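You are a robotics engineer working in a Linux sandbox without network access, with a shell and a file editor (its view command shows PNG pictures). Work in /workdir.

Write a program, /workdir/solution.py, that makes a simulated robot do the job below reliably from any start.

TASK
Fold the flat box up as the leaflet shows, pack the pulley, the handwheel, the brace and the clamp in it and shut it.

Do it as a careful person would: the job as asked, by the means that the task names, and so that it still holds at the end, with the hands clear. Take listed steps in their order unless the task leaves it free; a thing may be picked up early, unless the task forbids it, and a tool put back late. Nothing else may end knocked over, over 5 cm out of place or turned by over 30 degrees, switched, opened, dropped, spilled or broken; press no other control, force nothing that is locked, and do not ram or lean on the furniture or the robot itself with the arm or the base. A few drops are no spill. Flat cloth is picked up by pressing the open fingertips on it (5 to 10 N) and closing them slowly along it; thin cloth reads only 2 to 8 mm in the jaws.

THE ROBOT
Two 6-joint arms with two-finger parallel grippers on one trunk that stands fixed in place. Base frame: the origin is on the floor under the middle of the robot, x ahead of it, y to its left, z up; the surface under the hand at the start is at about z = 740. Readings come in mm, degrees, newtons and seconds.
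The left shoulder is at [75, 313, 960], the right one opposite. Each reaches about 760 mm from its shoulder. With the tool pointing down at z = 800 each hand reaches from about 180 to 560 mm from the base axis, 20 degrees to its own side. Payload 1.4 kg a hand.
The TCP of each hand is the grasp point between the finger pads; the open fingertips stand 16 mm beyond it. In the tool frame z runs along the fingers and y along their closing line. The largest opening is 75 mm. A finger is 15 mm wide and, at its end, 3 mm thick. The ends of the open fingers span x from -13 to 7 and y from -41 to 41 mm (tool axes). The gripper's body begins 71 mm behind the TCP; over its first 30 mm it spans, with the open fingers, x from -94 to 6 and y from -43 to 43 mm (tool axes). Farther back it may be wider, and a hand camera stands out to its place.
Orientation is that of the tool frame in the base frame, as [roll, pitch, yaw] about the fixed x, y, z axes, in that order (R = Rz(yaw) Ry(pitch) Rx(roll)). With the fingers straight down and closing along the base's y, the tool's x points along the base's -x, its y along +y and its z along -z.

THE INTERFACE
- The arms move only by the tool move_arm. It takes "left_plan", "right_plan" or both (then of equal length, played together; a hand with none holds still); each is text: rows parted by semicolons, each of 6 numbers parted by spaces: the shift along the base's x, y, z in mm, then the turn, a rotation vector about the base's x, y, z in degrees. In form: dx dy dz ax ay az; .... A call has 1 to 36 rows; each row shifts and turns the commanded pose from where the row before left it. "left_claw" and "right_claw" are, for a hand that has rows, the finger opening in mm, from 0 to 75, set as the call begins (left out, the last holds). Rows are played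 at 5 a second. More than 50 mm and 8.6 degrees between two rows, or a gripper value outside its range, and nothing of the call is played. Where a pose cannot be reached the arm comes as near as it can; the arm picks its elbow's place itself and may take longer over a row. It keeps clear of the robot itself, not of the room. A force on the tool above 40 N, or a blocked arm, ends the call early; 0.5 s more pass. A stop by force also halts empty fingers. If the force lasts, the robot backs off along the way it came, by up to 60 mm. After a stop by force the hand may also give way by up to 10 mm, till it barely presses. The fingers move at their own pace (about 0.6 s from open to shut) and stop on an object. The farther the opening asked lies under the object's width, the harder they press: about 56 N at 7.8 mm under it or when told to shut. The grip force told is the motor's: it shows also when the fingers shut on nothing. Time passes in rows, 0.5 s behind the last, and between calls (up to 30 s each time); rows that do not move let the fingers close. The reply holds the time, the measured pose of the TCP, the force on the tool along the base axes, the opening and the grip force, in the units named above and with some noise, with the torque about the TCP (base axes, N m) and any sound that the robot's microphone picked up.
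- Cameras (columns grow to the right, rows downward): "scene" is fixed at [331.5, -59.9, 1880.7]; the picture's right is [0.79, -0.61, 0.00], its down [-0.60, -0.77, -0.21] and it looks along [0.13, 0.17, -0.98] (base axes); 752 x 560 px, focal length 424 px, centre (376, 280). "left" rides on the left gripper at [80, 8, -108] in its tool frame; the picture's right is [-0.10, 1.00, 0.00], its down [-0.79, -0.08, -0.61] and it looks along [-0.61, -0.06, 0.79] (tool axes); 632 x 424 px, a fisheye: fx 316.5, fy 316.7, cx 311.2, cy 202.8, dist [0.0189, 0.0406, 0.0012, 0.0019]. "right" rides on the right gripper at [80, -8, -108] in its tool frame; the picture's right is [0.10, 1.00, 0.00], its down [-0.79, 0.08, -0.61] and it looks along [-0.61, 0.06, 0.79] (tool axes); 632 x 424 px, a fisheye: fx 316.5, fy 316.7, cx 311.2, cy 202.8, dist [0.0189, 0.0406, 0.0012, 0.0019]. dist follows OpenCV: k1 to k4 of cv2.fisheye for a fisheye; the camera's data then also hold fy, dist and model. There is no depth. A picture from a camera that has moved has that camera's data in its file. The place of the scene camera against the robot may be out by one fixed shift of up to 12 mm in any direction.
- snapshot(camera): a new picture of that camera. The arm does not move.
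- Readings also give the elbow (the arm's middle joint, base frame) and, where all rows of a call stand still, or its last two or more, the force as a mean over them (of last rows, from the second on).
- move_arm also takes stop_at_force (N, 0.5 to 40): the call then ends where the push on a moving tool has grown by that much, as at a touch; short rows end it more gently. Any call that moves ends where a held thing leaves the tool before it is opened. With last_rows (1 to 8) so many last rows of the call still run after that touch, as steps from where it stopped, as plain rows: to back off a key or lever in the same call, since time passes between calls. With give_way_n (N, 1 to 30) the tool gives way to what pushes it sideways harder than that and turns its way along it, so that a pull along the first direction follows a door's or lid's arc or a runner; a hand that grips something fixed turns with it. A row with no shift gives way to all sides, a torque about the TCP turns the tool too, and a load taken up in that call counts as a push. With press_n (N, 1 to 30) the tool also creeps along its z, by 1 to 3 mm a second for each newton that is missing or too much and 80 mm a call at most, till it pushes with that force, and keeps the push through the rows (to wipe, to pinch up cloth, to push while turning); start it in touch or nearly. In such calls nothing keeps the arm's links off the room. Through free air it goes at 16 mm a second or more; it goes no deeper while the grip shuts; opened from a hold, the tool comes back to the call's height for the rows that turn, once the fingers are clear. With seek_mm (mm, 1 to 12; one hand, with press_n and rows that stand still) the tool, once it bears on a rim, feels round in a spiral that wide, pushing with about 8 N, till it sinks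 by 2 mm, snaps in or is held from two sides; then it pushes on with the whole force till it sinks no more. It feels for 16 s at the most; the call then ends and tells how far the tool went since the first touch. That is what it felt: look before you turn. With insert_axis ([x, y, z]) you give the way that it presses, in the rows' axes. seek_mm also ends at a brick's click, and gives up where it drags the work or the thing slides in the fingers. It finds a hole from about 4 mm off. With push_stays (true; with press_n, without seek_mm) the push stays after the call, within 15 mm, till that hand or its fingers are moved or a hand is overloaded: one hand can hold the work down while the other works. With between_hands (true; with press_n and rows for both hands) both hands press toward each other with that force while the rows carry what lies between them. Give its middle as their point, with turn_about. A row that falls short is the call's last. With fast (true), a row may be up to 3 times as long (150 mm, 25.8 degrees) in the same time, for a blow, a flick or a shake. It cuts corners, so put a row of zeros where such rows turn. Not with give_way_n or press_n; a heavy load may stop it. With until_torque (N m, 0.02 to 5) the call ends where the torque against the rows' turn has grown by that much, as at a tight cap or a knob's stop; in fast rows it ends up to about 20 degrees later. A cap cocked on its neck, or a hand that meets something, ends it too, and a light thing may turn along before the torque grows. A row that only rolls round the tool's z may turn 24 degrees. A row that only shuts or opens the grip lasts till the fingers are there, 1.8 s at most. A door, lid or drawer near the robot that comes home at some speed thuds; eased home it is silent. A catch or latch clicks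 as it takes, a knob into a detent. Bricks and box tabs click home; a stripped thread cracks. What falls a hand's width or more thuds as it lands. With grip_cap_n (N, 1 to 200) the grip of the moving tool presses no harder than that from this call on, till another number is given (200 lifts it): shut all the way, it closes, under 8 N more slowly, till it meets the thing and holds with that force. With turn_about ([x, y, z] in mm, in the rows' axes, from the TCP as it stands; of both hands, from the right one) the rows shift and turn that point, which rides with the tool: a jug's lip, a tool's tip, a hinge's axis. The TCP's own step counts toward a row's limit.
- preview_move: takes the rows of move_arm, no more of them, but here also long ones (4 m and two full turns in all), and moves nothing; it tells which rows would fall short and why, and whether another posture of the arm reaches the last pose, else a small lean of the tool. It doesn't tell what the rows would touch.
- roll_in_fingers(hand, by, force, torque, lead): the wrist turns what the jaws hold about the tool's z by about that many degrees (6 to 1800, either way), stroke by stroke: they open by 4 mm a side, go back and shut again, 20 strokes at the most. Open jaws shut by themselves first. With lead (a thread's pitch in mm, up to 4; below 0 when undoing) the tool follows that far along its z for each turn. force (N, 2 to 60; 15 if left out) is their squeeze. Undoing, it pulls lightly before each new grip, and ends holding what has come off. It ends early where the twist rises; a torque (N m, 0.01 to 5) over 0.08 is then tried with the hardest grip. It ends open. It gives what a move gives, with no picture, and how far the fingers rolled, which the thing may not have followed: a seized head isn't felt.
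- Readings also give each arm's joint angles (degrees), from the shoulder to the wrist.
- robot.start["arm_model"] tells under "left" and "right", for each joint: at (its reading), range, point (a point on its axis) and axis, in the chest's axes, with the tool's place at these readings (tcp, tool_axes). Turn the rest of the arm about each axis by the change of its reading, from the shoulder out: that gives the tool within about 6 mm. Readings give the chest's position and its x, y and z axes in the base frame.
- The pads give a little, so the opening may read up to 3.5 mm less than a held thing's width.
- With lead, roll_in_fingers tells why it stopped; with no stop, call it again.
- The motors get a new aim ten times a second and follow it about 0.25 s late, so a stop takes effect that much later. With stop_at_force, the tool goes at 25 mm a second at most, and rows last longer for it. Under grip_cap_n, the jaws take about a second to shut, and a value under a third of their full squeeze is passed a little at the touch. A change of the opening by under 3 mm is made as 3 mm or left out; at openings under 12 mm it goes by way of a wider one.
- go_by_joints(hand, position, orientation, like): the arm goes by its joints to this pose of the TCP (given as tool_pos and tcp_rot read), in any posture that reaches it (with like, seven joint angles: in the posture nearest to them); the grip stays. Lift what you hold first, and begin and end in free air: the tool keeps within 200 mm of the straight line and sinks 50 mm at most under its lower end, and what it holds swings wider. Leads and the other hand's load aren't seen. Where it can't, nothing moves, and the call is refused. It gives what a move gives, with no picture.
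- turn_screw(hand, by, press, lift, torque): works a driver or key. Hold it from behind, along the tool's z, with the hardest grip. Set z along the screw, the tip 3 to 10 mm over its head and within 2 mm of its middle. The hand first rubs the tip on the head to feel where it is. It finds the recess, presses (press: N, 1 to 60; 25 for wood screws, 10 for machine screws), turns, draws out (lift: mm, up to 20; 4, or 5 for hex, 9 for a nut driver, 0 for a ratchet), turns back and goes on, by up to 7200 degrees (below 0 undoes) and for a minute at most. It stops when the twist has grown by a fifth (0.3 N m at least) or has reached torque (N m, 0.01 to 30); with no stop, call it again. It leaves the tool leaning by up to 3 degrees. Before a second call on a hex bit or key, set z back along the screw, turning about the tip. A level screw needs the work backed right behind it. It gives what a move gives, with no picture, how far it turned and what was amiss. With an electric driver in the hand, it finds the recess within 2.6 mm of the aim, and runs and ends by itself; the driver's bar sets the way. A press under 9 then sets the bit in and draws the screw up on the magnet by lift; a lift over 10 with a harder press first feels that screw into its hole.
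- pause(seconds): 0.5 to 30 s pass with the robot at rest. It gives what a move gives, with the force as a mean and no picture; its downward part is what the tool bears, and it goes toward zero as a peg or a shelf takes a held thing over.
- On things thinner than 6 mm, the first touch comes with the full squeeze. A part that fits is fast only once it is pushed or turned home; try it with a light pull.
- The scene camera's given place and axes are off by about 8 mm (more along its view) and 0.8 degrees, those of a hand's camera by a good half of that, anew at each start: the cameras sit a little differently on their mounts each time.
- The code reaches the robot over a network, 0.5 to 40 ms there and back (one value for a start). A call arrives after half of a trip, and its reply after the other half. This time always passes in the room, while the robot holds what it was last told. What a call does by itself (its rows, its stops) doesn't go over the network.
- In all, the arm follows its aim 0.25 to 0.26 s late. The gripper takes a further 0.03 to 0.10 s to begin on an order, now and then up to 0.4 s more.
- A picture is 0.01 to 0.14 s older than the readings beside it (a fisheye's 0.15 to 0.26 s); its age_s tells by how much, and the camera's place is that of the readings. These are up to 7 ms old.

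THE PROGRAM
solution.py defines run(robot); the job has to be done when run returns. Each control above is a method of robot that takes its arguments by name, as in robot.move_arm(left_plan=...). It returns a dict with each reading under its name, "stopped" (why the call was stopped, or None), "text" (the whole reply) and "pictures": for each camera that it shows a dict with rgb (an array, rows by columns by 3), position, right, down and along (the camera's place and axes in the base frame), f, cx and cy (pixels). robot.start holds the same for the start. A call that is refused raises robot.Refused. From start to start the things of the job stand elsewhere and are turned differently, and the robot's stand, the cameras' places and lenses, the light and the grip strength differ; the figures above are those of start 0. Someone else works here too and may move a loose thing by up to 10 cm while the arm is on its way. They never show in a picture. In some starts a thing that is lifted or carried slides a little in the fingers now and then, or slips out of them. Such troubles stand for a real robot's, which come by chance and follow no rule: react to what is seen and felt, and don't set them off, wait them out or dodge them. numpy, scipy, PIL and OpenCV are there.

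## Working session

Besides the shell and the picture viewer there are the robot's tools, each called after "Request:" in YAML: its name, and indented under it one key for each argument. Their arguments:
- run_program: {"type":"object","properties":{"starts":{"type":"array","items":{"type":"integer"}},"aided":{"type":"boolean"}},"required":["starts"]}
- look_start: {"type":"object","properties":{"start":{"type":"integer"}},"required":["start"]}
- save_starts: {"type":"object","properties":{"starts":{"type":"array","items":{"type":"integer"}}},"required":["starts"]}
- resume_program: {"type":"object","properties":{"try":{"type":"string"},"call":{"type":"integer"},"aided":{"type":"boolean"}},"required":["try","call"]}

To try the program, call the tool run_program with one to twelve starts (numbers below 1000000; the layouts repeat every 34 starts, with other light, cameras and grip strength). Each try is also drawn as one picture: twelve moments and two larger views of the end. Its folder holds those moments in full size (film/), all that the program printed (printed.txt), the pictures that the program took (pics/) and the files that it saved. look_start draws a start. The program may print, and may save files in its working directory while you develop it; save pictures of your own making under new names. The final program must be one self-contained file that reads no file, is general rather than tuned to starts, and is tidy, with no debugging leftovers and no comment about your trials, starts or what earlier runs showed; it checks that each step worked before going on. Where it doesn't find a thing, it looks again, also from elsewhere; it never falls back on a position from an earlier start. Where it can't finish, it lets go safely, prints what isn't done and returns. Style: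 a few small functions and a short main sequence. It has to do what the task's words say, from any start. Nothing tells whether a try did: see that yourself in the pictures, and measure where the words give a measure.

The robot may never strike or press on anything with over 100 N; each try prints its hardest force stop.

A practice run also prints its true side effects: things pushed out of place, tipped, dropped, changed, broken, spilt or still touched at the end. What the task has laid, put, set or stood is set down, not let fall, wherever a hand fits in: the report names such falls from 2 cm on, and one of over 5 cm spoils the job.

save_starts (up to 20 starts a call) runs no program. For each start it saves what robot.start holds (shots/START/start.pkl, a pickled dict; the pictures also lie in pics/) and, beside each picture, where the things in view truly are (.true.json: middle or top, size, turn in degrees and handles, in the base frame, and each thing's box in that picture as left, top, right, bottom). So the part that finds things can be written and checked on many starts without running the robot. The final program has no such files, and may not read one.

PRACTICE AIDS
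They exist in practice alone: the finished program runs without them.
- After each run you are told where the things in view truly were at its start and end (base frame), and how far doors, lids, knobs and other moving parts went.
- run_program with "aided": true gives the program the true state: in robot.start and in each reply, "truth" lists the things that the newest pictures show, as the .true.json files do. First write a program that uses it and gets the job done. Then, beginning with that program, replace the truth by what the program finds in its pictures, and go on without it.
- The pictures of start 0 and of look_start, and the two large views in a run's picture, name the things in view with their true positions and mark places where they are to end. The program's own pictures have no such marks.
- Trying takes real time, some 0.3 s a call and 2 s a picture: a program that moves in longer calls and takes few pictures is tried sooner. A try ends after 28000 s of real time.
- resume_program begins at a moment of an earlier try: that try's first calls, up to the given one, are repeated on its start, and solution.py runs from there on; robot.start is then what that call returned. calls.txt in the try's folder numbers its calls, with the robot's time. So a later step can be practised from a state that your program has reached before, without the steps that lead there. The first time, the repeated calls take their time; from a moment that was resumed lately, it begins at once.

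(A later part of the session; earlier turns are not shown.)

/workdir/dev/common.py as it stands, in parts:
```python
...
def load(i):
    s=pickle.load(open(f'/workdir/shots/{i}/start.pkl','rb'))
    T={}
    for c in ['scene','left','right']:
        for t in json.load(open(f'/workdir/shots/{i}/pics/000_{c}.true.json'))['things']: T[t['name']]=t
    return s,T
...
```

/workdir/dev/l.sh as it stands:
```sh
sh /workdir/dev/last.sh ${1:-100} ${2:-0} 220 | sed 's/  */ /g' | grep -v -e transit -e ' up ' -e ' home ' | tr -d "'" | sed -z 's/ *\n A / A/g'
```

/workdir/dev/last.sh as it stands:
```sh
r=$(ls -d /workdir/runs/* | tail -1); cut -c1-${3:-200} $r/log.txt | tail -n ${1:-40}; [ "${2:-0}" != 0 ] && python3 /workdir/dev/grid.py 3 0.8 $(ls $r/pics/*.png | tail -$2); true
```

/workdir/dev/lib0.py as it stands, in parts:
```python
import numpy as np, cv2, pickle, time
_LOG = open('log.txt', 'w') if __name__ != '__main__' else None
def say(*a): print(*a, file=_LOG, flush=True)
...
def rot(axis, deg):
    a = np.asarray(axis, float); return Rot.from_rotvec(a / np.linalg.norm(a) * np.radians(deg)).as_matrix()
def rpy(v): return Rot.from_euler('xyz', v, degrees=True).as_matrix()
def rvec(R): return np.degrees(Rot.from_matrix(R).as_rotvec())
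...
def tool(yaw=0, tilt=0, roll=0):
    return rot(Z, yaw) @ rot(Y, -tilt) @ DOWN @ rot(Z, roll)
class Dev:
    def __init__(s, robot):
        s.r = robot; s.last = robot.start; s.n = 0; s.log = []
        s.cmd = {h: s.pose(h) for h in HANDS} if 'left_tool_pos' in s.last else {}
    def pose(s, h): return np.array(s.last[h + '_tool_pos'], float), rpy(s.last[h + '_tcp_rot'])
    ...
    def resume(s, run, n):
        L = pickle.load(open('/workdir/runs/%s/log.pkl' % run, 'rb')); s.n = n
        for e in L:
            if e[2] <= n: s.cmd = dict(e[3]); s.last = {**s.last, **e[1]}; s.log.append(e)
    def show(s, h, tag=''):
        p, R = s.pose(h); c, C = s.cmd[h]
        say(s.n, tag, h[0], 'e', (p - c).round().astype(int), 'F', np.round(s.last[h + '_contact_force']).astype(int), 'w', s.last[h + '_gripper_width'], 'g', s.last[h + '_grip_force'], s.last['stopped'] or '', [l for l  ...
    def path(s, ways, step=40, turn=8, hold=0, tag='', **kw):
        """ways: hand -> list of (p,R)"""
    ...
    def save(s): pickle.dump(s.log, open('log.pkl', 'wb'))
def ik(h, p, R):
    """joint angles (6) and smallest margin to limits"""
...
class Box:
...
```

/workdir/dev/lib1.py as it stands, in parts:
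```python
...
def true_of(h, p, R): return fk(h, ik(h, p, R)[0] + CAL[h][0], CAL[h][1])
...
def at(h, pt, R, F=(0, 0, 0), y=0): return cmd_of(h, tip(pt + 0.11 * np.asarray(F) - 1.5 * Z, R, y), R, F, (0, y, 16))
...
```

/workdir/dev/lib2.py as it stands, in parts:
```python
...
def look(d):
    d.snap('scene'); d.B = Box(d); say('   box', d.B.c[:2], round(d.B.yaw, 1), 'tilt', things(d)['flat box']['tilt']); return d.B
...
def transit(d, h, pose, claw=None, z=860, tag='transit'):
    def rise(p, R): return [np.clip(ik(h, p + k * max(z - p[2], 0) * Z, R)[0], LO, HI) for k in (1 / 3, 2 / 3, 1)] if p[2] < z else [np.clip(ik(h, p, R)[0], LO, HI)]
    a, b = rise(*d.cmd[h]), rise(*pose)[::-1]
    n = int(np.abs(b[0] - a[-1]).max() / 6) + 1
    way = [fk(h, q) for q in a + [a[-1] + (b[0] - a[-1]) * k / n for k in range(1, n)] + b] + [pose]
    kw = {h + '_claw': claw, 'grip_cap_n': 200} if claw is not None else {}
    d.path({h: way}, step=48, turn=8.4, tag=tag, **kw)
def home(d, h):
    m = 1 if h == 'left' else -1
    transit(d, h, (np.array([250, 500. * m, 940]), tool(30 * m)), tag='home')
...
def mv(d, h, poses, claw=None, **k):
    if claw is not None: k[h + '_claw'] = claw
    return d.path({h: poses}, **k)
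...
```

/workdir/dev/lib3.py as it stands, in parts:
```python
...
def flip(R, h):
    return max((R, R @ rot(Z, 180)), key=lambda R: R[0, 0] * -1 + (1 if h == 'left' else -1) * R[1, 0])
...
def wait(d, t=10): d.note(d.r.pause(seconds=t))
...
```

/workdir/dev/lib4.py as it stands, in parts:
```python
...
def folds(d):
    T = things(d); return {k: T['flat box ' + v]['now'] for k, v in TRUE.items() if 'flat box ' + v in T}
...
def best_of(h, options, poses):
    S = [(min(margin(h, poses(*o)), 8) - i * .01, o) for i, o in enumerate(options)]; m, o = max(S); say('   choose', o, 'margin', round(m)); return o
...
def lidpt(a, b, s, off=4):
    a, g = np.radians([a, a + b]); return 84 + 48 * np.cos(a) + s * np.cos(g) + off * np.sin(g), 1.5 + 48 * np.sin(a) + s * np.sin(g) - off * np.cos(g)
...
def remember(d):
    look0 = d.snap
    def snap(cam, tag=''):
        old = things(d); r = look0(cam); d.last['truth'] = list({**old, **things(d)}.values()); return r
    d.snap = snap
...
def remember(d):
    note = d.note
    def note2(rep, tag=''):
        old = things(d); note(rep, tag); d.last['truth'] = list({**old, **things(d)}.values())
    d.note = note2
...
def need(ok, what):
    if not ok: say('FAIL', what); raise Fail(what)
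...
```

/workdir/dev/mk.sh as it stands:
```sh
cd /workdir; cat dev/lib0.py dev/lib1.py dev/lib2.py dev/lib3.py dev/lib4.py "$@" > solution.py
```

```bash
cd /workdir; ls runs | tail -8; ls runs/071_start5 runs/071_start5/film; cat runs/071_start5/log.txt | tail -40 | cut -c1-220; ls view; cat dev/common.py; cat dev/e24.py
```

```text
064_start5
065_start5
066_start5
067_start5
068_start5
069_start5
070_start5
071_start5
runs/071_start5:
calls.txt
film
film.png
log.pkl
log.txt
pics
printed.txt
solution.py

runs/071_start5/film:
00_935s.png
01_935s.png
02_935s.png
03_935s.png
04_946s.png
05_946s.png
06_989s.png
07_989s.png
08_989s.png
09_1007s.png
10_1007s.png
11_1007s.png
   box [417. -89.] 178.0 tilt 0
419 transit l tip [  0 -33  74] F [ 0 -1 -1] w 59.4 g 0   {'lid flap': 57.0, 'right lid wing': 88.5, 'left lid wing': 88.2, 'right back ear': 85.3, 'back wall': 3.9, 'wall top': 80.7, 'inner wall': 98.3, 'front wall': 89
420 pin l tip [ -3 -19   3] F [ -2   0 -18] w 59.4 g 0   {'lid': -2.1}
   box [418.2 -90.2] 177.9 tilt 0
   choose (180, 30) margin 8
422 transit r tip [ -1 351  60] F [ 1 -2 -1] w 0.0 g 42   
423 under r tip [  1 297   8] F [ 3 -4  3] w 0.0 g 43   
424 rise r tip [  0 208 131] F [ 2 -4  1] w 0.0 g 42   {'lid': 9.3}
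425 slide r tip [  2  53 101] F [ 1 -2  0] w 0.0 g 42   {'lid': 30.4, 'right back ear': 90.1, 'back wall': 90.5}
427 back r tip [ -1 291 139] F [-3  3  0] w 0.0 g 42   {'right back ear': 85.6, 'back wall': 44.2}
428  up  l tip [  1 -44  85] F [ 1 -1  2] w 59.4 g 0   {'lid': 10.6}
429 home l tip [ 189 -582  181] F [ 2  1 -1] w 59.4 g 0   
430 home r tip [153 424 180] F [0 1 1] w 0.0 g 43   
   box [418.2 -90.2] 177.9 tilt 0
{'front': 89.5, 'top': 80.7, 'inner': 98.3, 'back': 44.2, 'lid': 10.6, 'flap': 56.7, 'sideR': 88.7, 'sideL': 88.7, 'wingR': 88.4, 'wingL': 88.2, 'fearL': 89.6, 'bearR': 85.6, 'bearL': 85.5}
   box [418.2 -90.2] 177.9 tilt 0
433 transit l tip [  -1 -125   59] F [-1  0 -3] w 0.0 g 40   
434 fence l tip [ -1 -94  -1] F [ -1   2 -11] w 0.0 g 39   
   choose (180, 30) margin 8
435 transit r tip [ -1 272 161] F [-4  4  0] w 0.0 g 42   
436 behind r tip [ -1 222 140] F [ 2 -3  0] w 0.0 g 42   
437 slide r tip [ 4 68 87] F [ 2 -1  1] w 0.0 g 42   {'lid': 12.0, 'right back ear': 86.9, 'back wall': 59.6, 'left back ear': 86.9}
   box [419.4 -78.8] -178.9 tilt 23
FAIL back
a.jpg
a.png
g.jpg
m0.jpg
m1.jpg
m2.jpg
m3.jpg
m4.jpg
m5.jpg
t0.jpg
t1.jpg
import pickle, json, numpy as np, cv2
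def load(i):
    s=pickle.load(open(f'/workdir/shots/{i}/start.pkl','rb'))
    T={}
    for c in ['scene','left','right']:
        for t in json.load(open(f'/workdir/shots/{i}/pics/000_{c}.true.json'))['things']: T[t['name']]=t
    return s,T
def project(cam,P):
    P=np.asarray(P,float)
    d=P-np.asarray(cam['position'],float)
    x=d@np.asarray(cam['right']);y=d@np.asarray(cam['down']);z=d@np.asarray(cam['along'])
    if 'dist' in cam:
        r=np.hypot(x,y)+1e-9; th=np.arctan2(r,z); k=cam['dist']; t2=th*th
        td=th*(1+t2*(k[0]+t2*(k[1]+t2*(k[2]+t2*k[3]))))
        return np.stack([cam['cx']+cam['f']*td*x/r,cam['cy']+cam['fy']*td*y/r],-1)
    return np.stack([cam['cx']+cam['f']*x/z,cam['cy']+cam['f']*y/z],-1)
def topview(cam,x0=100,x1=850,y0=-750,y1=500,z=742,s=1.0):
    xs=np.arange(x1,x0,-1/s); ys=np.arange(y1,y0,-1/s)
    X,Y=np.meshgrid(xs,ys,indexing='ij')
    uv=project(cam,np.stack([X,Y,np.full_like(X,z)],-1)).astype(np.float32)
    return cv2.remap(cam['rgb'],uv[...,0],uv[...,1],cv2.INTER_CUBIC)
def loadpic(f):
    c=json.load(open(f[:-4]+'.json')); c['rgb']=cv2.imread(f)[:,:,::-1].copy()
    for k in ('position','right','down','along'): c[k]=np.array(c[k],float)
    return c
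def boxview(cam,c,yaw,x0=-170,x1=170,y0=-210,y1=350,s=3,z=743):
    xs=np.arange(x0,x1,1/s); ys=np.arange(y0,y1,1/s)
    Yb,Xb=np.meshgrid(ys,xs)
    a=np.radians(yaw)
    P=np.stack([c[0]+Xb*np.cos(a)-Yb*np.sin(a),c[1]+Xb*np.sin(a)+Yb*np.cos(a),np.full_like(Xb,z)],-1)
    uv=project(cam,P).astype(np.float32)
    return cv2.remap(cam['rgb'],uv[...,0],uv[...,1],cv2.INTER_CUBIC)[:,:,::-1].copy()
def run(robot):
    d = Dev(robot); d.resume('057_start5', 288); d.B = B = Box(d); B = look(d); h = 'left'
    def P(y, z, lean, w=0, fy=0, fz=0, x=0):
        R = rot(B.R[:, 0], lean) @ flip(tool(B.yaw), h); s = np.sign(R[:, 1] @ B.R[:, 1])
        return at(h, B(x, y, z), R, B.R @ [0, fy, fz], y=s * w / 2)
    mv(d, h, [P(-76, 17, -3, 10)], 0, grip_cap_n=14, hold=3, tag='ease')
    mv(d, h, [P(-76, 14, 0, 10, 0, -8), P(-76, 10, 2, 10, 0, -14)], step=3, hold=2, tag='down'); say([l for l in d.last['text'].split('\n') if 'heard' in l or 'ound' in l])
    mv(d, h, [P(-76, 10, 0, 10, 0, 0)], 0, grip_cap_n=200, hold=3, tag='pinch')
    d.snap('left'); say(angles(d))
    mv(d, h, [P(-61, 16, 0, 40)], 40, hold=3, tag='open')
    mv(d, h, [P(-61, 90, 0, 40)], tag='up'); home(d, h); mv(d, 'right', [d.cmd['right']], 40, hold=2, tag=' up '); d.by('right', 90 * Z); home(d, 'right'); look(d); say(angles(d))
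    d.save()
```

View /workdir/start0/pics/000_scene.png

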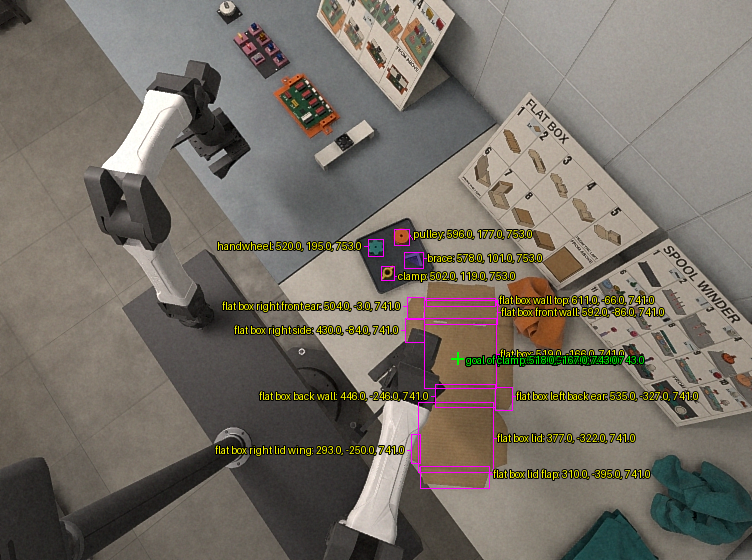

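```bash
cd /workdir; grep -n "" runs/071_start5/calls.txt | tail -12 | cut -c1-120; cat >> dev/lib4.py <<'EOF'
def shut(d, h='right', x=0):
    B = look(d); A = folds(d); a0, b0 = A['back'], A['lid']
    def Q(y, z, lean, w=0, fy=0, fz=0):
        R = rot(B.R[:, 0], lean) @ flip(tool(B.yaw), 'left'); s = np.sign(R[:, 1] @ B.R[:, 1])
        return at('left', B(0, y, z), R, B.R @ [0, fy, fz], y=s * w / 2)
    transit(d, 'left', Q(-45, 70, 42), 0); mv(d, 'left', [Q(-10, 15, 42), Q(-8, 3, 42), Q(-8, 3, 42, 0, 0, -7), Q(-8, 3, 42, 0, 0, -14)], step=10, tag='pin')
    def P(k, t, y, z, lean, fy=0, fz=0): return at(h, B(x, y, z), rot(B.R[:, 1], t) @ rot(B.R[:, 0], -lean) @ tool(B.yaw + k), B.R @ [0, fy, fz])
    y0, z0 = lidpt(a0, b0, 135)
    o = best_of(h, [(k, t) for t in (0, 10, 20, 30) for k in (0, 180)], lambda *o: [P(*o, y0 + 70, z0 + 20, 55), P(*o, *lidpt(75, 10, 105), 55), P(*o, *lidpt(90, 20, 38), 58), P(*o, *lidpt(90, 90, 60), 30)])
    transit(d, h, P(*o, y0 + 70, z0 + 20, 55), 0); mv(d, h, [P(*o, y0 + 20, z0, 55)], step=14, tag='behind')
    mv(d, h, [P(*o, *lidpt(a, b, s), 55, -f) for a, b, s, f in ((a0, b0, 135, 0), (60, 10, 120, 1), (75, 12, 100, 2), (85, 15, 70, 3), (90, 20, 48, 4), (90, 30, 42, 5))], step=10, hold=1, tag='slide'); B = look(d); need(folds(d)['back'] > 80, 'back')
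    mv(d, h, [P(*o, *lidpt(90, b, 42), lean, fy, fz) for b, lean, fy, fz in ((35, 55, -5, -3), (45, 52, -5, -4), (52, 50, -3, -5))], step=4, hold=1, tag='fold'); d.snap('scene'); say(folds(d)); d.snap('left')
    d.path({'left': [Q(-8, 3, 42), Q(-30, 30, 42), Q(-85, 75, 45), Q(-135, 90, 45)], h: [P(*o, *lidpt(90, 54, 42), 50, -1, -5)]}, step=14, tag='leave'); B = look(d); say(folds(d))
    mv(d, h, [P(*o, *lidpt(88, b, 42), 50, 0, -5) for b in (60, 70)], step=4, hold=1, tag='fold')
    B = look(d); say(folds(d))
    mv(d, 'left', [Q(-135, 120, 40), Q(-100, 150, 30)], step=20, tag=' up ')
    mv(d, 'left', [Q(-50, 135, 28, 75), Q(-47, 99, 28, 75, 0, -1.5)], 75, step=10, tag='take')
    mv(d, h, [P(*o, 60, 80, 50), P(*o, 110, 70, 50), P(*o, 105, 38, 50)], step=14, tag='round'); B = look(d); say(folds(d))
    need(folds(d)['lid'] > 60, 'lid'); mv(d, h, [P(*o, 90, 38, 50, -1)], step=8, tag='rear')
    for y, z, lean, f in ((-40, 93, 8, 0), (-20, 84, 5, 1), (-8, 80, 5, 4), (4, 76, 5, 7)):
        d.path({'left': [Q(y, z, lean, 75, f, -2)], h: [P(*o, 88, 38, 50, -max(f, 1))]}, step=6, hold=1, tag='die')
    d.snap('scene'); B = look(d); say(folds(d))
    need(folds(d)['flap'] > 93, 'flap'); mv(d, 'left', [Q(2, 68, 3, 75, 7, -3), Q(0, 60, 2, 75, 6, -5)], step=4, hold=1, tag='tuck')
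    d.path({'left': [Q(-25, 62, 0, 75, -1, -4)], h: [P(*o, 88, 38, 50, -1)]}, step=6, tag='out')
    mv(d, 'left', [Q(-30, 50, 0, 75, 0, -8), Q(-30, 47, 0, 75, 0, -12)], step=4, hold=1, tag='home!'); wait(d); look(d); say(folds(d))
    mv(d, 'left', [Q(-30, 52, 0, 75), Q(-30, 110, 0, 75)], step=8, tag='off'); mv(d, h, [P(*o, 120, 45, 50), P(*o, 140, 120, 40)], step=12, tag='off')
    home(d, 'left'); home(d, h); look(d); say(folds(d)); wait(d, 30); d.snap('scene'); say(folds(d))
EOF
cat > dev/e35.py <<'EOF'
def run(robot):
    d = Dev(robot); d.resume('071_start5', 431); d.B = B = Box(d); h = 'right'; remember(d)
    try: shut(d)
    except Fail: pass
    d.save()
EOF
sh dev/mk.sh dev/e35.py
```

```text
427:427 976.2 s move_arm
428:428 978.8 s move_arm
429:429 985.7 s move_arm
430:430 988.6 s move_arm
431:431 988.6 s snapshot
432:432 988.6 s snapshot
433:433 994.2 s move_arm
434:434 997.1 s move_arm
435:435 1000.1 s move_arm
436:436 1001.4 s move_arm
437:437 1006.5 s move_arm
438:438 1006.6 s snapshot
```

Request:
resume_program:
  try: "071_start5"
  call: 431
  aided: true

```text
start 5: the program ran to its end; ended at 1088 s after 37 calls; force stops 0; side effects: none; picture: runs/072_start5/film.png
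truly, at the start (base frame, mm): flat box middle [483.0, -30.0, 741.0], turned 174.0 degrees; pulley middle [395.0, 237.0, 753.0], turned 27.0 degrees; flat box inside top [483.0, -31.0, 743.0], turned 174.0 degrees; handwheel middle [465.0, 272.0, 753.0], turned 37.0 degrees; brace middle [360.0, 306.0, 753.0], turned 19.0 degrees; clamp middle [429.0, 342.0, 753.0], turned 52.0 degrees; order tray middle [412.0, 289.0, 745.0], turned 27.0 degrees; flat box right side middle [363.0, -16.0, 741.0], turned to 0.0 degrees (shut 90.0, open 0.0); flat box right back ear middle [351.0, -123.0, 741.0], turned to 0.0 degrees (shut 90.0, open 0.0); flat box right front ear middle [375.0, 93.0, 741.0], turned to -0.0 degrees (shut 90.0, open 0.0); flat box right lid wing middle [349.0, -230.0, 741.0], turned to 0.0 degrees (shut 90.0, open 0.0); flat box inner wall middle [501.0, 132.0, 741.0], turned to 0.0 degrees (shut 90.0, open 0.0); flat box back wall middle [471.0, -137.0, 741.0], turned to -0.0 degrees (shut 90.0, open 0.0); flat box wall top middle [498.0, 105.0, 741.0], turned to -0.0 degrees (shut 90.0, open 0.0); flat box front wall middle [495.0, 78.0, 741.0], turned to -0.0 degrees (shut 90.0, open 0.0); flat box lid middle [459.0, -240.0, 741.0], turned to 0.0 degrees (shut 90.0, open 0.0)
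truly, at the end (base frame, mm): flat box middle [476.0, 29.0, 741.0], turned -178.0 degrees; pulley middle [395.0, 237.0, 753.0], turned 27.0 degrees; flat box inside top [476.0, 27.0, 743.0], turned -178.0 degrees; handwheel middle [465.0, 272.0, 753.0], turned 37.0 degrees; brace middle [360.0, 306.0, 753.0], turned 19.0 degrees; clamp middle [429.0, 342.0, 753.0], turned 52.0 degrees; folded teal t-shirt middle [461.0, -641.0, 771.0], turned -89.0 degrees; folded teal t-shirt middle [470.0, -637.0, 750.0], turned -91.0 degrees; order tray middle [412.0, 289.0, 745.0], turned 27.0 degrees; fan carrier middle [636.0, 639.0, 764.0], turned 0.0 degrees
truly, parts that move: flat box right side turns from 90 (shut) to 0 (open) degrees: 0 at the start, 0 to 88.7 on the way, 88.7 at the end; flat box right back ear turns from 90 (shut) to 0 (open) degrees: 0 at the start, 0 to 90.1 on the way, 85.7 at the end; flat box right front ear turns from 90 (shut) to 0 (open) degrees: -0 at the start, -0 to -0 on the way, -0 at the end; flat box right lid wing turns from 90 (shut) to 0 (open) degrees: 0 at the start, 0 to 88.5 on the way, 88.4 at the end; flat box inner wall turns from 90 (shut) to 0 (open) degrees: 0 at the start, 0 to 98.3 on the way, 98.2 at the end; flat box back wall turns from 90 (shut) to 0 (open) degrees: -0 at the start, -0 to 90.5 on the way, 48.6 at the end; flat box wall top turns from 90 (shut) to 0 (open) degrees: -0 at the start, -0 to 80.9 on the way, 80.9 at the end; flat box front wall turns from 90 (shut) to 0 (open) degrees: -0 at the start, -0 to 89.8 on the way, 89.5 at the end
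```

```bash
cd /workdir; sh dev/l.sh 200 | sed 's/front: [0-9.]*, top: [0-9.]*, inner: [0-9.]*, //; s/sideR.*//' | cut -c1-200
```

```text
 box [418. -90.] 178.0 tilt 0
434 pin l tip [-5 -7 7] F [ -6 2 -29] w 0.0 g 39 {back wall: 42.1}
 choose (180, 30) margin 8
436 behind r tip [ -1 222 141] F [ 4 -4 1] w 0.0 g 42 
437 slide r tip [ 1 64 92] F [ 0 -1 -3] w 0.0 g 42 {lid: 27.3, right back ear: 90.0, back wall: 90.5}
 box [420.2 -92.2] 177.9 tilt 0
439 fold r tip [ 2 53 78] F [ 0 -1 -4] w 0.0 g 42 {lid: 47.9}
{back: 90.5, lid: 47.9, flap: 56.7, 
442 leave l tip [ -1 -136 86] F [-1 0 1] w 0.0 g 40 {lid: 43.1, left back ear: 90.0}
442 leave r tip [ 1 55 73] F [ 0 0 -4] w 0.0 g 42 
 box [419.8 -86.4] 177.2 tilt 0
{back: 90.5, lid: 43.1, flap: 56.6, 
444 fold r tip [-1 53 65] F [-2 -2 -6] w 0.0 g 42 {lid: 62.6}
 box [420. -85.4] 177.1 tilt 0
{back: 90.5, lid: 62.6, flap: 56.6, 
447 take l tip [ 0 -82 78] F [-1 0 -2] w 74.5 g 0 {lid: 70.7}
448 round r tip [ -2 108 37] F [-4 -1 -3] w 0.0 g 42 
 box [419.8 -84. ] 178.7 tilt 0
{back: 90.5, lid: 70.8, flap: 56.5, 
450 rear r tip [-1 91 38] F [ 2 -1 2] w 0.0 g 42 
451 die l tip [ -1 -80 84] F [-6 2 0] w 74.5 g 0 {lid: 72.7}
451 die r tip [-1 90 38] F [ 1 -1 -2] w 0.0 g 42 
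452 die l tip [ -2 -56 77] F [ 8 -3 -1] w 74.5 g 0 {lid: 75.2, back wall: 89.4}
452 die r tip [-1 90 38] F [ 0 0 -1] w 0.0 g 42 
453 die l tip [ -2 -40 74] F [-8 7 0] w 74.5 g 0 {lid flap: 75.1, lid: 74.0}
453 die r tip [ 0 88 39] F [-1 -2 -1] w 0.0 g 42 
454 die l tip [ -4 -22 71] F [-1 5 -1] w 74.5 g 2 {lid flap: 112.7}
454 die r tip [ 1 86 40] F [-2 -3 0] w 0.0 g 43 
 box [420.6 -85. ] 178.4 tilt 0
{back: 89.6, lid: 73.3, flap: 112.7, 
457 tuck l tip [ -2 -25 61] F [ 0 6 -11] w 74.9 g 3 {lid: 79.4, back wall: 87.7}
458 out l tip [ -3 -45 62] F [ 3 -2 -7] w 74.9 g 4 {lid: 76.1, back wall: 90.5}
458 out r tip [-1 89 38] F [-4 1 -2] w 0.0 g 42 
459 home! l tip [ -2 -42 52] F [ -3 2 -20] w 75.2 g 3 {lid: 84.3, back wall: 86.5}
 box [421.4 -78.4] 178.3 tilt 0
{back: 86.5, lid: 84.2, flap: 113.0, 
462 off l tip [ 4 -62 108] F [-5 4 0] w 74.5 g 0 {lid flap: 62.2, lid: 67.2, back wall: 83.7}
463 off r tip [ 0 149 118] F [ 0 -1 2] w 0.0 g 43 
 box [465. 12.2] -167.4 tilt 0
{back: 48.6, lid: 48.6, flap: 57.6, 
{back: 48.6, lid: 48.6, flap: 57.6, 
```

```bash
cd /workdir; ls runs/072_start5/film runs/072_start5/pics | grep -v json | tr '\n' ' '; cat dev/grid.py; python3 - <<'EOF'
import pickle, numpy as np
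exec(open('dev/lib0.py').read().replace("open('log.txt', 'w') if __name__ != '__main__' else None","None")); exec(open('dev/lib1.py').read())
L=pickle.load(open('runs/072_start5/log.pkl','rb'))
for tag,r,n,cmd in L:
    if 446<n<463 and 'left_tool_pos' in r:
        p,R=true_of('left',np.array(r['left_tool_pos']),rpy(r['left_tcp_rot'])); c,C=true_of('left',*cmd['left'])
        f=lambda p,R:[(p+R@[0,s*37.5,16]-[420,-85,740]).round(0) for s in (1,-1)]
        print(n,tag,f(p,R),'cmd',f(c,C),rvec(R@C.T))
EOF
```

```text
runs/072_start5/film: 00_935s.png 01_986s.png 02_989s.png 03_1007s.png 04_1009s.png 05_1013s.png 06_1020s.png 07_1028s.png 08_1028s.png 09_1045s.png 10_1088s.png 11_1088s.png  runs/072_start5/pics: 505_scene.png 506_scene.png 512_scene.png 514_scene.png 515_left.png 517_scene.png 519_scene.png 523_scene.png 529_scene.png 530_scene.png 535_scene.png 540_scene.png 542_scene.png import sys, cv2, numpy as np, glob
# usage: grid.py cols scale files...
cols=int(sys.argv[1]); sc=float(sys.argv[2]); fs=sys.argv[3:]
ims=[]
for f in fs:
    im=cv2.imread(f); im=cv2.resize(im,None,fx=sc,fy=sc,interpolation=cv2.INTER_AREA if sc<1 else cv2.INTER_CUBIC)
    cv2.putText(im,f.split('/')[-1][:-4],(5,18),0,0.6,(0,255,255),2); ims.append(im)
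h=max(i.shape[0] for i in ims); w=max(i.shape[1] for i in ims)
ims=[cv2.copyMakeBorder(i,0,h-i.shape[0],0,w-i.shape[1],0) for i in ims]
while len(ims)%cols: ims.append(np.zeros_like(ims[0]))
cv2.imwrite('/workdir/view/g.jpg',np.vstack([np.hstack(ims[k:k+cols]) for k in range(0,len(ims),cols)]),[1,90])
447 take [array([  6., 114.,  60.]), array([ 3., 49., 96.])] cmd [array([  6., 115.,  60.]), array([ 3., 49., 94.])] [-1.3  0.4 -0.2]
448 round [array([  6., 114.,  60.]), array([ 3., 49., 96.])] cmd [array([  6., 115.,  60.]), array([ 3., 49., 94.])] [-1.3  0.4 -0.2]
450 rear [array([  6., 114.,  60.]), array([ 3., 49., 96.])] cmd [array([  6., 115.,  60.]), array([ 3., 49., 94.])] [-1.3  0.4 -0.2]
451 die [array([  4., 118.,  78.]), array([ 2., 44., 89.])] cmd [array([  3., 117.,  79.]), array([ 1., 43., 89.])] [-1.   0.1  0.1]
452 die [array([ 3., 95., 73.]), array([ 2., 20., 81.])] cmd [array([ 3., 94., 74.]), array([ 2., 19., 81.])] [-0.9  0.3  0.4]
453 die [array([ 3., 78., 69.]), array([ 2.,  4., 78.])] cmd [array([ 5., 71., 70.]), array([ 3., -3., 80.])] [0.5 0.4 0.1]
454 die [array([ 4., 60., 66.]), array([  3., -14.,  76.])] cmd [array([ 6., 48., 66.]), array([  5., -26.,  79.])] [2.  0.6 0.1]
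457 tuck [array([ 4., 62., 56.]), array([  3., -13.,  65.])] cmd [array([ 6., 58., 49.]), array([  5., -17.,  57.])] [-1.1  1.2 -0. ]
458 out [array([ 6., 82., 59.]), array([ 5.,  8., 66.])] cmd [array([  4., 106.,  57.]), array([ 2., 31., 55.])] [-7.1  0.4  0.9]
459 home! [array([ 4., 79., 47.]), array([ 3.,  5., 58.])] cmd [array([  8., 113.,  35.]), array([ 6., 38., 31.])] [-10.6   2.5   0.7]
460  [array([ 5., 78., 47.]), array([ 4.,  4., 57.])] cmd [array([  8., 113.,  35.]), array([ 6., 38., 31.])] [-10.8   2.4   0.4]
462 off [array([  0., 106., 108.]), array([ -1.,  31., 109.])] cmd [array([  2., 106., 108.]), array([  0.,  31., 108.])] [-0.9  0.2  0.5]
```

```bash
cd /workdir; cat > dev/e36.py <<'EOF'
def run(robot):
    d = Dev(robot); d.resume('072_start5', 453); d.B = B = Box(d); h = 'right'; remember(d); say(B.c, B.yaw); x = 0; o = (180, 30)
    def Q(y, z, lean, w=0, fy=0, fz=0):
        R = rot(B.R[:, 0], lean) @ flip(tool(B.yaw), 'left'); s = np.sign(R[:, 1] @ B.R[:, 1])
        return at('left', B(0, y, z), R, B.R @ [0, fy, fz], y=-s * w / 2)
    def P(k, t, y, z, lean, fy=0, fz=0): return at(h, B(x, y, z), rot(B.R[:, 1], t) @ rot(B.R[:, 0], -lean) @ tool(B.yaw + k), B.R @ [0, fy, fz])
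    d.path({'left': [Q(-72, 67, 7, 75, 5, -2)], h: [P(*o, 88, 38, 50, -5)]}, step=6, hold=1, tag='die'); d.snap('scene'); say(folds(d))
    for lean, z, fz in ((2, 66, -3), (-4, 66, -5), (-9, 66, -6)):
        mv(d, 'left', [Q(-72, z, lean, 75, 4, fz)], step=4, turn=3, hold=1, tag='tuck')
    d.path({'left': [Q(-80, 70, -15, 75, 0, -6)], h: [P(*o, 88, 38, 50, -1)]}, step=6, turn=3, hold=1, tag='out')
    mv(d, 'left', [Q(-80, 69, -15, 75, 0, -12)], step=4, hold=1, tag='home!'); wait(d); look(d); say(folds(d))
    mv(d, 'left', [Q(-80, 72, -15, 75), Q(-80, 130, -15, 75)], step=8, tag='off'); mv(d, h, [P(*o, 120, 45, 50), P(*o, 140, 120, 40)], step=12, tag='off')
    home(d, 'left'); home(d, h); look(d); say(folds(d)); wait(d, 30); d.snap('scene'); say(folds(d))
    d.save()
EOF
sh dev/mk.sh dev/e36.py
```

```text
(no output)
```

Request:
resume_program:
  try: "072_start5"
  call: 453
  aided: true

```text
start 5: the program ran to its end; ended at 1084 s after 16 calls; force stops 0; side effects: flatbox lid is still touched; flatbox flap is still touched; flatbox inner is still touched; picture: runs/073_start5/film.png
truly, at the start (base frame, mm): flat box middle [483.0, -30.0, 741.0], turned 174.0 degrees; pulley middle [395.0, 237.0, 753.0], turned 27.0 degrees; flat box inside top [483.0, -31.0, 743.0], turned 174.0 degrees; handwheel middle [465.0, 272.0, 753.0], turned 37.0 degrees; brace middle [360.0, 306.0, 753.0], turned 19.0 degrees; clamp middle [429.0, 342.0, 753.0], turned 52.0 degrees; order tray middle [412.0, 289.0, 745.0], turned 27.0 degrees; flat box right side middle [363.0, -16.0, 741.0], turned to 0.0 degrees (shut 90.0, open 0.0); flat box right back ear middle [351.0, -123.0, 741.0], turned to 0.0 degrees (shut 90.0, open 0.0);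 flat box right front ear middle [375.0, 93.0, 741.0], turned to -0.0 degrees (shut 90.0, open 0.0); flat box right lid wing middle [349.0, -230.0, 741.0], turned to 0.0 degrees (shut 90.0, open 0.0); flat box inner wall middle [501.0, 132.0, 741.0], turned to 0.0 degrees (shut 90.0, open 0.0); flat box back wall middle [471.0, -137.0, 741.0], turned to -0.0 degrees (shut 90.0, open 0.0); flat box wall top middle [498.0, 105.0, 741.0], turned to -0.0 degrees (shut 90.0, open 0.0); flat box front wall middle [495.0, 78.0, 741.0], turned to -0.0 degrees (shut 90.0, open 0.0); flat box lid middle [459.0, -240.0, 741.0], turned to 0.0 degrees (shut 90.0, open 0.0)
truly, at the end (base frame, mm): flat box middle [394.0, -72.0, 753.0], turned -178.0 degrees; pulley middle [395.0, 237.0, 753.0], turned 27.0 degrees; flat box inside top [394.0, -74.0, 755.0], turned -178.0 degrees; handwheel middle [465.0, 272.0, 753.0], turned 37.0 degrees; brace middle [360.0, 306.0, 753.0], turned 19.0 degrees; clamp middle [429.0, 342.0, 753.0], turned 52.0 degrees; flat box lid middle [394.0, -86.0, 799.0], turned to 93.0 degrees (shut 90.0, open 0.0); flat box wall top middle [392.0, 1.0, 813.0], turned to 80.9 degrees (shut 90.0, open 0.0); flat box inner wall middle [392.0, 1.0, 789.0], turned to 98.2 degrees (shut 90.0, open 0.0); flat box front wall middle [391.0, 8.0, 789.0], turned to 89.4 degrees (shut 90.0, open 0.0); flat box right lid wing middle [302.0, -83.0, 781.0], turned to 87.8 degrees (shut 90.0, open 0.0); flat box right side middle [297.0, -79.0, 777.0], turned to 89.3 degrees (shut 90.0, open 0.0); flat box left side middle [491.0, -72.0, 777.0], turned to 89.3 degrees (shut 90.0, open 0.0); flat box back wall middle [397.0, -160.0, 765.0], turned to 87.2 degrees (shut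 90.0, open 0.0); flat box right back ear middle [327.0, -158.0, 766.0], turned to 89.4 degrees (shut 90.0, open 0.0); folded teal t-shirt middle [461.0, -641.0, 771.0], turned -89.0 degrees
truly, parts that move: flat box right side turns from 90 (shut) to 0 (open) degrees: 0 at the start, 0 to 89.3 on the way, 89.3 at the end; flat box right back ear turns from 90 (shut) to 0 (open) degrees: 0 at the start, 0 to 90.1 on the way, 89.4 at the end; flat box right front ear turns from 90 (shut) to 0 (open) degrees: -0 at the start, -0 to -0 on the way, -0 at the end; flat box right lid wing turns from 90 (shut) to 0 (open) degrees: 0 at the start, 0 to 88.4 on the way, 87.8 at the end; flat box inner wall turns from 90 (shut) to 0 (open) degrees: 0 at the start, 0 to 98.3 on the way, 98.2 at the end; flat box back wall turns from 90 (shut) to 0 (open) degrees: -0 at the start, -0 to 90.5 on the way, 87.2 at the end; flat box wall top turns from 90 (shut) to 0 (open) degrees: -0 at the start, -0 to 80.9 on the way, 80.9 at the end; flat box front wall turns from 90 (shut) to 0 (open) degrees: -0 at the start, -0 to 89.8 on the way, 89.4 at the end
```

```bash
cd /workdir; sh dev/l.sh 200 | sed 's/front: [0-9.]*, top: [0-9.]*, inner: [0-9.]*, //; s/sideR.*//' | cut -c1-200
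```

```text
[419.9 -86.9 740. ] 178.69229995581193
454 die l tip [ -3 -27 68] F [ 8 -4 1] w 74.5 g 2 {back wall: 88.6, lid flap: 105.1, wall top: 80.9, lid: 76.2, inner wall: 98.2, right back ear: 89.5, front wall: 89.5, left back ear: 89.5, left fro
454 die r tip [ 0 87 39] F [-2 -1 -1] w 0.0 g 42 
{back: 88.6, lid: 76.2, flap: 105.1, 
456 tuck l tip [ -2 -28 65] F [ 1 4 -4] w 74.5 g 2 {lid flap: 103.3, lid: 78.2, right side: 88.7}
457 tuck l tip [ 2 -30 59] F [ 7 1 -8] w 74.9 g 4 {back wall: 86.8, lid flap: 100.0, lid: 85.5}
458 tuck l tip [ 6 -30 57] F [ 6 7 -16] w 75.2 g 4 {lid: 86.6}
459 out l tip [ 11 -32 55] F [ 2 5 -19] w 75.2 g 4 {lid flap: 98.4, lid: 88.6}
459 out r tip [-1 91 36] F [1 0 0] w 0.0 g 42 
460 home! l tip [ 12 -30 52] F [ 2 7 -25] w 75.2 g 4 {lid: 91.1}
 box [410.8 -90. ] -178.7 tilt 5
{back: 87.2, lid: 92.9, flap: 95.3, 
463 off STOP l tip [ 5 -35 55] F [ 0 0 -11] w 75.2 g 4 [left hand out of reach, approached as far as the arm can: row 5 (row 5: joint 4 at its end (1 is at the shoulder); short by 8.0 mm and 0.0 degre
464 off r tip [ -4 139 118] F [ 2 -1 2] w 0.0 g 42 
 box [397.8 -76.4] -177.9 tilt 7
{back: 87.2, lid: 93.1, flap: 93.6, 
{back: 87.2, lid: 93.0, flap: 90.6, 
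```

```bash
cd /workdir; cat > dev/fing.py <<'EOF'
import pickle, numpy as np, sys
exec(open('dev/lib0.py').read().replace("open('log.txt', 'w') if __name__ != '__main__' else None","None")); exec(open('dev/lib1.py').read())
L=pickle.load(open('runs/%s/log.pkl'%sys.argv[1],'rb')); h=sys.argv[2]; o=np.r_[float(sys.argv[5]),float(sys.argv[6]),740]
for tag,r,n,cmd in L:
    if int(sys.argv[3])<=n<=int(sys.argv[4]) and 'left_tool_pos' in r:
        p,R=true_of(h,np.array(r[h+'_tool_pos']),rpy(r[h+'_tcp_rot'])); c,C=true_of(h,*cmd[h]); w=r[h+'_gripper_width']
        f=lambda p,R:' '.join(str(((p+R@[0,s*w/2,16]-o)*[-1,-1,1]).round(0).astype(int)) for s in (1,-1))
        print(n,tag,f(p,R),'cmd',f(c,C),rvec(R@C.T), ik(h,np.array(r[h+'_tool_pos']),rpy(r[h+'_tcp_rot']))[0].round())
EOF
python3 dev/fing.py 073_start5 left 454 464 420 -87; ls runs/073_start5/film
```

```text
454 die [ -4 -64  62] [-3  9 74] cmd [ -6 -53  64] [-4 20 78] [1.6 0.3 0.2] [39. 68. 35. 72. 81. 36.]
456 tuck [ -3 -65  62] [-2  9 69] cmd [ -1 -59  59] [ 0 15 66] [-0.1 -0.3  0.1] [40. 73. 25. 79. 85. 37.]
457 tuck [  1 -67  57] [ 2  8 60] cmd [  9 -68  53] [10  7 53] [-2.1 -1.   0.2] [41. 75. 22. 81. 88. 38.]
458 tuck [  6 -67  57] [ 6  8 57] cmd [ 17 -75  48] [18  0 42] [-4.5 -1.5  0.4] [42. 74. 23. 81. 90. 40.]
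459 out [ 11 -69  56] [10  6 53] cmd [  27 -104   53] [ 28 -31  35] [-11.4  -2.6   1.4] [43. 73. 26. 81. 92. 41.]
460 home! [ 12 -68  54] [11  7 51] cmd [ 22 -97  43] [ 22 -23  28] [-9.6 -0.8  1.5] [43. 77. 19. 84. 92. 42.]
461  [ 13 -67  51] [11  8 49] cmd [ 22 -97  43] [ 22 -23  28] [-9.9 -0.9  1.7] [43. 75. 23. 82. 91. 42.]
463 off [ 16 -69  56] [13  6 53] cmd [  39 -119  113] [ 41 -46  94] [-12.7  -3.5   3. ] [43. 72. 29. 79. 92. 43.]
464 off [ 17 -70  57] [14  5 54] cmd [ 16 -69  56] [13  6 53] [0.1 0.1 0. ] [43. 72. 29. 80. 92. 43.]
00_989s.png
01_989s.png
02_1028s.png
03_1028s.png
04_1046s.png
05_1046s.png
06_1053s.png
07_1053s.png
08_1084s.png
09_1084s.png
10_1084s.png
11_1084s.png
```

View /workdir/runs/073_start5/film.png

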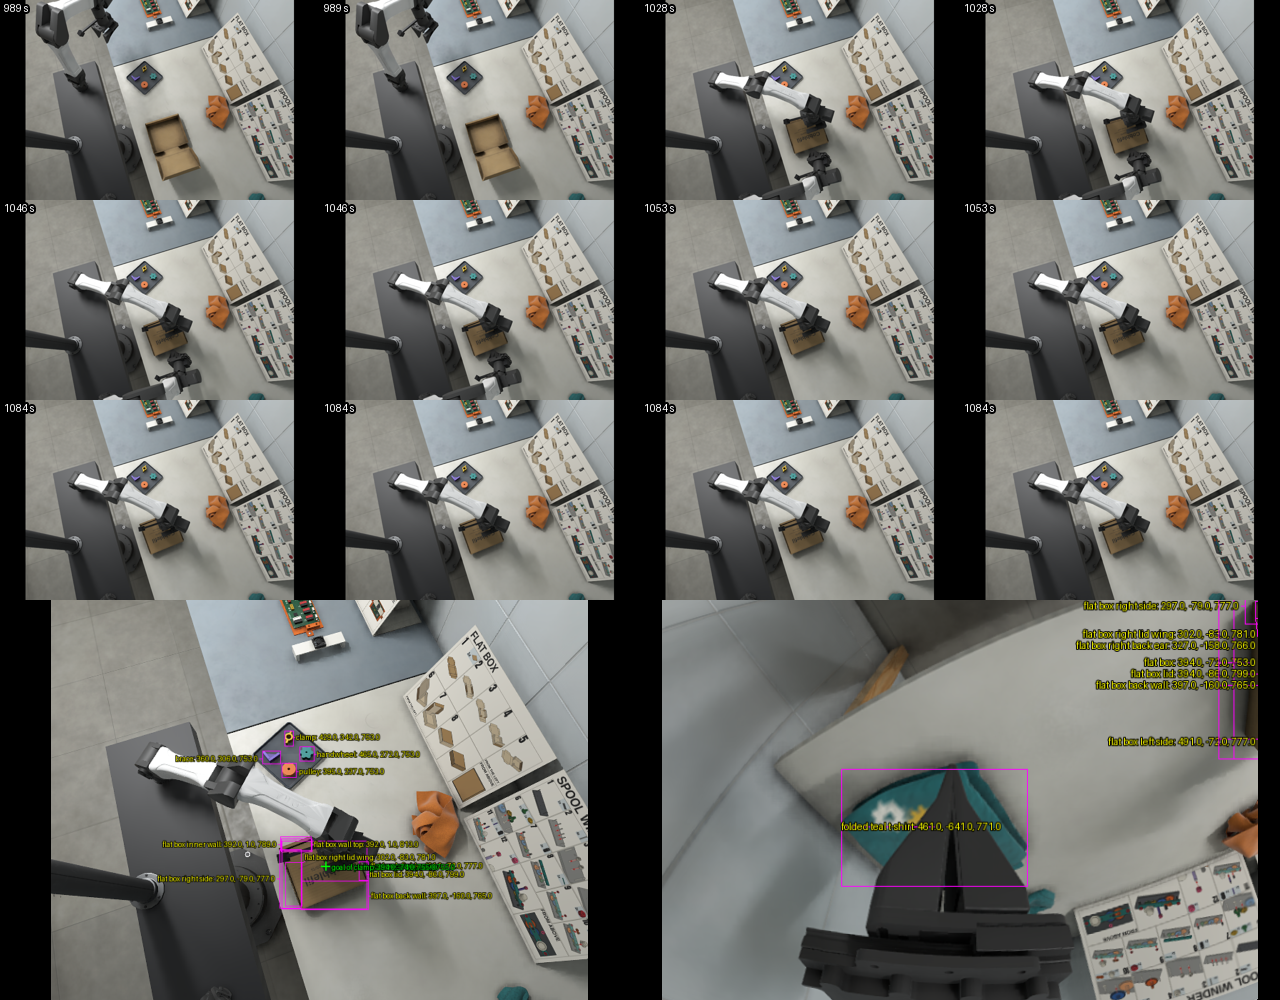

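```bash
cd /workdir; cat >> dev/lib4.py <<'EOF'
def shut(d, h='right', x=0):
    B = look(d); A = folds(d); a0, b0 = A['back'], A['lid']
    def Q(y, z, lean, w=0, fy=0, fz=0):
        R = rot(B.R[:, 0], lean) @ flip(tool(B.yaw), 'left'); s = np.sign(R[:, 1] @ B.R[:, 1])
        return at('left', B(0, y, z), R, B.R @ [0, fy, fz], y=-s * w / 2)
    transit(d, 'left', Q(-45, 70, 36), 0); mv(d, 'left', [Q(-5, 15, 36), Q(-3, 3, 36), Q(-3, 3, 36, 0, 0, -6), Q(-3, 3, 36, 0, 0, -12)], step=10, tag='pin')
    def P(k, t, y, z, lean, fy=0, fz=0):
        R = rot(B.R[:, 1], t) @ rot(B.R[:, 0], -lean) @ tool(B.yaw + k); s = np.sign(R[:, 1] @ B.R[:, 1])
        return at(h, B(x, y, z), R, B.R @ [0, fy, fz], y=-s * 37.5)
    y0, z0 = lidpt(a0, b0, 135)
    o = best_of(h, [(k, t) for t in (0, 10, 20, 30) for k in (0, 180)], lambda *o: [P(*o, y0 + 60, z0 + 10, 50), P(*o, *lidpt(75, 10, 105), 50), P(*o, *lidpt(90, 20, 48), 50), P(*o, *lidpt(90, 70, 50), 45)])
    transit(d, h, P(*o, y0 + 60, z0 + 10, 50), 75); mv(d, h, [P(*o, y0 + 20, z0, 50)], step=14, tag='behind')
    mv(d, h, [P(*o, *lidpt(a, b, s), 50, -f) for a, b, s, f in ((a0, b0, 135, 0), (60, 10, 120, 1), (75, 12, 100, 2), (85, 15, 70, 3), (90, 20, 52, 4), (90, 30, 50, 4))], step=10, hold=1, tag='slide'); B = look(d); need(folds(d)['back'] > 80, 'back')
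    mv(d, h, [P(*o, *lidpt(90, b, 50), lean, fy, fz) for b, lean, fy, fz in ((35, 50, -4, -2), (45, 48, -3, -3), (52, 46, -2, -4))], step=4, hold=1, tag='fold'); d.snap('scene'); say(folds(d))
    d.path({'left': [Q(-3, 3, 36), Q(-25, 33, 36), Q(-75, 75, 40), Q(-135, 90, 40)], h: [P(*o, *lidpt(90, 54, 50), 45, -1, -4)]}, step=14, tag='leave'); B = look(d); say(folds(d))
    mv(d, h, [P(*o, *lidpt(90, 66, 52), 43, 0, -4)], step=4, hold=1, tag='fold')
    B = look(d); say(folds(d)); w = 32
    mv(d, 'left', [Q(-135, 125, 35, w), Q(-95, 125, 35, w)], w, step=20, tag=' up ')
    mv(d, 'left', [Q(-95, 87, 35, w, 0, -1)], step=8, hold=1, tag='take'); d.snap('left')
    for y, z, f in ((-82, 83, 2), (-72, 79, 4), (-66, 77, 5)):
        d.path({'left': [Q(y, z, 35, w, f, -1)], h: [P(*o, *lidpt(90, 66, 52), 43, -f, -2)]}, step=6, hold=1, tag='die')
    B = look(d); say(folds(d))
    need(folds(d)['flap'] > 95, 'flap')
    d.path({'left': [Q(-67, 65, 35, w, 4, -2), Q(-68, 52, 35, w, 4, -3), Q(-70, 49, 35, w, 3, -6)], h: [P(*o, *lidpt(90, 80, 52), 38, -4, -3)]}, step=4, hold=1, tag='tuck'); d.snap('scene'); say(folds(d))
    mv(d, h, [P(*o, *lidpt(90, 86, 52), 34, -2, -10)], step=4, hold=1, tag='press')
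    d.path({'left': [Q(-90, 70, 35, w), Q(-110, 95, 35, w)], h: [P(*o, *lidpt(90, 88, 52), 34, 0, -12)]}, step=6, tag='out'); B = look(d); say(folds(d))
    mv(d, 'left', [Q(-60, 85, 30), Q(-58, 53, 30), Q(-58, 51, 30, 0, 0, -12)], 0, step=8, hold=1, tag='home!'); wait(d); look(d); say(folds(d))
    mv(d, h, [P(*o, 33, 60, 34), P(*o, 80, 120, 40)], step=12, tag='off'); mv(d, 'left', [Q(-58, 55, 30), Q(-90, 110, 30)], step=8, tag='off')
    home(d, 'left'); home(d, h); look(d); say(folds(d)); wait(d, 30); d.snap('scene'); say(folds(d))
EOF
sh dev/mk.sh dev/e35.py
```

```text
(no output)
```

Request:
resume_program:
  try: "071_start5"
  call: 431
  aided: true

```text
start 5: the program ran to its end; ended at 1087 s after 35 calls; force stops 0; side effects: none; picture: runs/074_start5/film.png
truly, at the start (base frame, mm): flat box middle [483.0, -30.0, 741.0], turned 174.0 degrees; pulley middle [395.0, 237.0, 753.0], turned 27.0 degrees; flat box inside top [483.0, -31.0, 743.0], turned 174.0 degrees; handwheel middle [465.0, 272.0, 753.0], turned 37.0 degrees; brace middle [360.0, 306.0, 753.0], turned 19.0 degrees; clamp middle [429.0, 342.0, 753.0], turned 52.0 degrees; order tray middle [412.0, 289.0, 745.0], turned 27.0 degrees; flat box right side middle [363.0, -16.0, 741.0], turned to 0.0 degrees (shut 90.0, open 0.0); flat box right back ear middle [351.0, -123.0, 741.0], turned to 0.0 degrees (shut 90.0, open 0.0); flat box right front ear middle [375.0, 93.0, 741.0], turned to -0.0 degrees (shut 90.0, open 0.0); flat box right lid wing middle [349.0, -230.0, 741.0], turned to 0.0 degrees (shut 90.0, open 0.0); flat box inner wall middle [501.0, 132.0, 741.0], turned to 0.0 degrees (shut 90.0, open 0.0); flat box back wall middle [471.0, -137.0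, 741.0], turned to -0.0 degrees (shut 90.0, open 0.0); flat box wall top middle [498.0, 105.0, 741.0], turned to -0.0 degrees (shut 90.0, open 0.0); flat box front wall middle [495.0, 78.0, 741.0], turned to -0.0 degrees (shut 90.0, open 0.0); flat box lid middle [459.0, -240.0, 741.0], turned to 0.0 degrees (shut 90.0, open 0.0)
truly, at the end (base frame, mm): flat box middle [420.0, -117.0, 741.0], turned 180.0 degrees; pulley middle [395.0, 237.0, 753.0], turned 27.0 degrees; flat box inside top [420.0, -119.0, 743.0], turned 180.0 degrees; handwheel middle [465.0, 272.0, 753.0], turned 37.0 degrees; brace middle [360.0, 306.0, 753.0], turned 19.0 degrees; clamp middle [429.0, 342.0, 753.0], turned 52.0 degrees; folded teal t-shirt middle [461.0, -641.0, 771.0], turned -89.0 degrees; folded teal t-shirt middle [470.0, -637.0, 750.0], turned -91.0 degrees; order tray middle [412.0, 289.0, 745.0], turned 27.0 degrees; flat box right back ear middle [351.0, -198.0, 766.0], turned to 89.4 degrees (shut 90.0, open 0.0); flat box back wall middle [420.0, -202.0, 766.0], turned to 87.7 degrees (shut 90.0, open 0.0); flat box right lid wing middle [328.0, -122.0, 768.0], turned to 88.4 degrees (shut 90.0, open 0.0); flat box right side middle [324.0, -117.0, 766.0], turned to 89.6 degrees (shut 90.0, open 0.0); fan carrier middle [636.0, 639.0, 764.0], turned 0.0 degrees; flat box lid middle [420.0, -124.0, 786.0], turned to 94.7 degrees (shut 90.0, open 0.0)
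truly, parts that move: flat box right side turns from 90 (shut) to 0 (open) degrees: 0 at the start, 0 to 89.6 on the way, 89.6 at the end; flat box right back ear turns from 90 (shut) to 0 (open) degrees: 0 at the start, 0 to 90.1 on the way, 89.4 at the end; flat box right front ear turns from 90 (shut) to 0 (open) degrees: -0 at the start, -0 to 89.7 on the way, 89.6 at the end; flat box right lid wing turns from 90 (shut) to 0 (open) degrees: 0 at the start, 0 to 88.4 on the way, 88.4 at the end; flat box inner wall turns from 90 (shut) to 0 (open) degrees: 0 at the start, 0 to 98.4 on the way, 98.4 at the end; flat box back wall turns from 90 (shut) to 0 (open) degrees: -0 at the start, -0 to 90.5 on the way, 87.7 at the end; flat box wall top turns from 90 (shut) to 0 (open) degrees: -0 at the start, -0 to 80.7 on the way, 80.7 at the end; flat box front wall turns from 90 (shut) to 0 (open) degrees: -0 at the start, -0 to 89.7 on the way, 89.5 at the end
```

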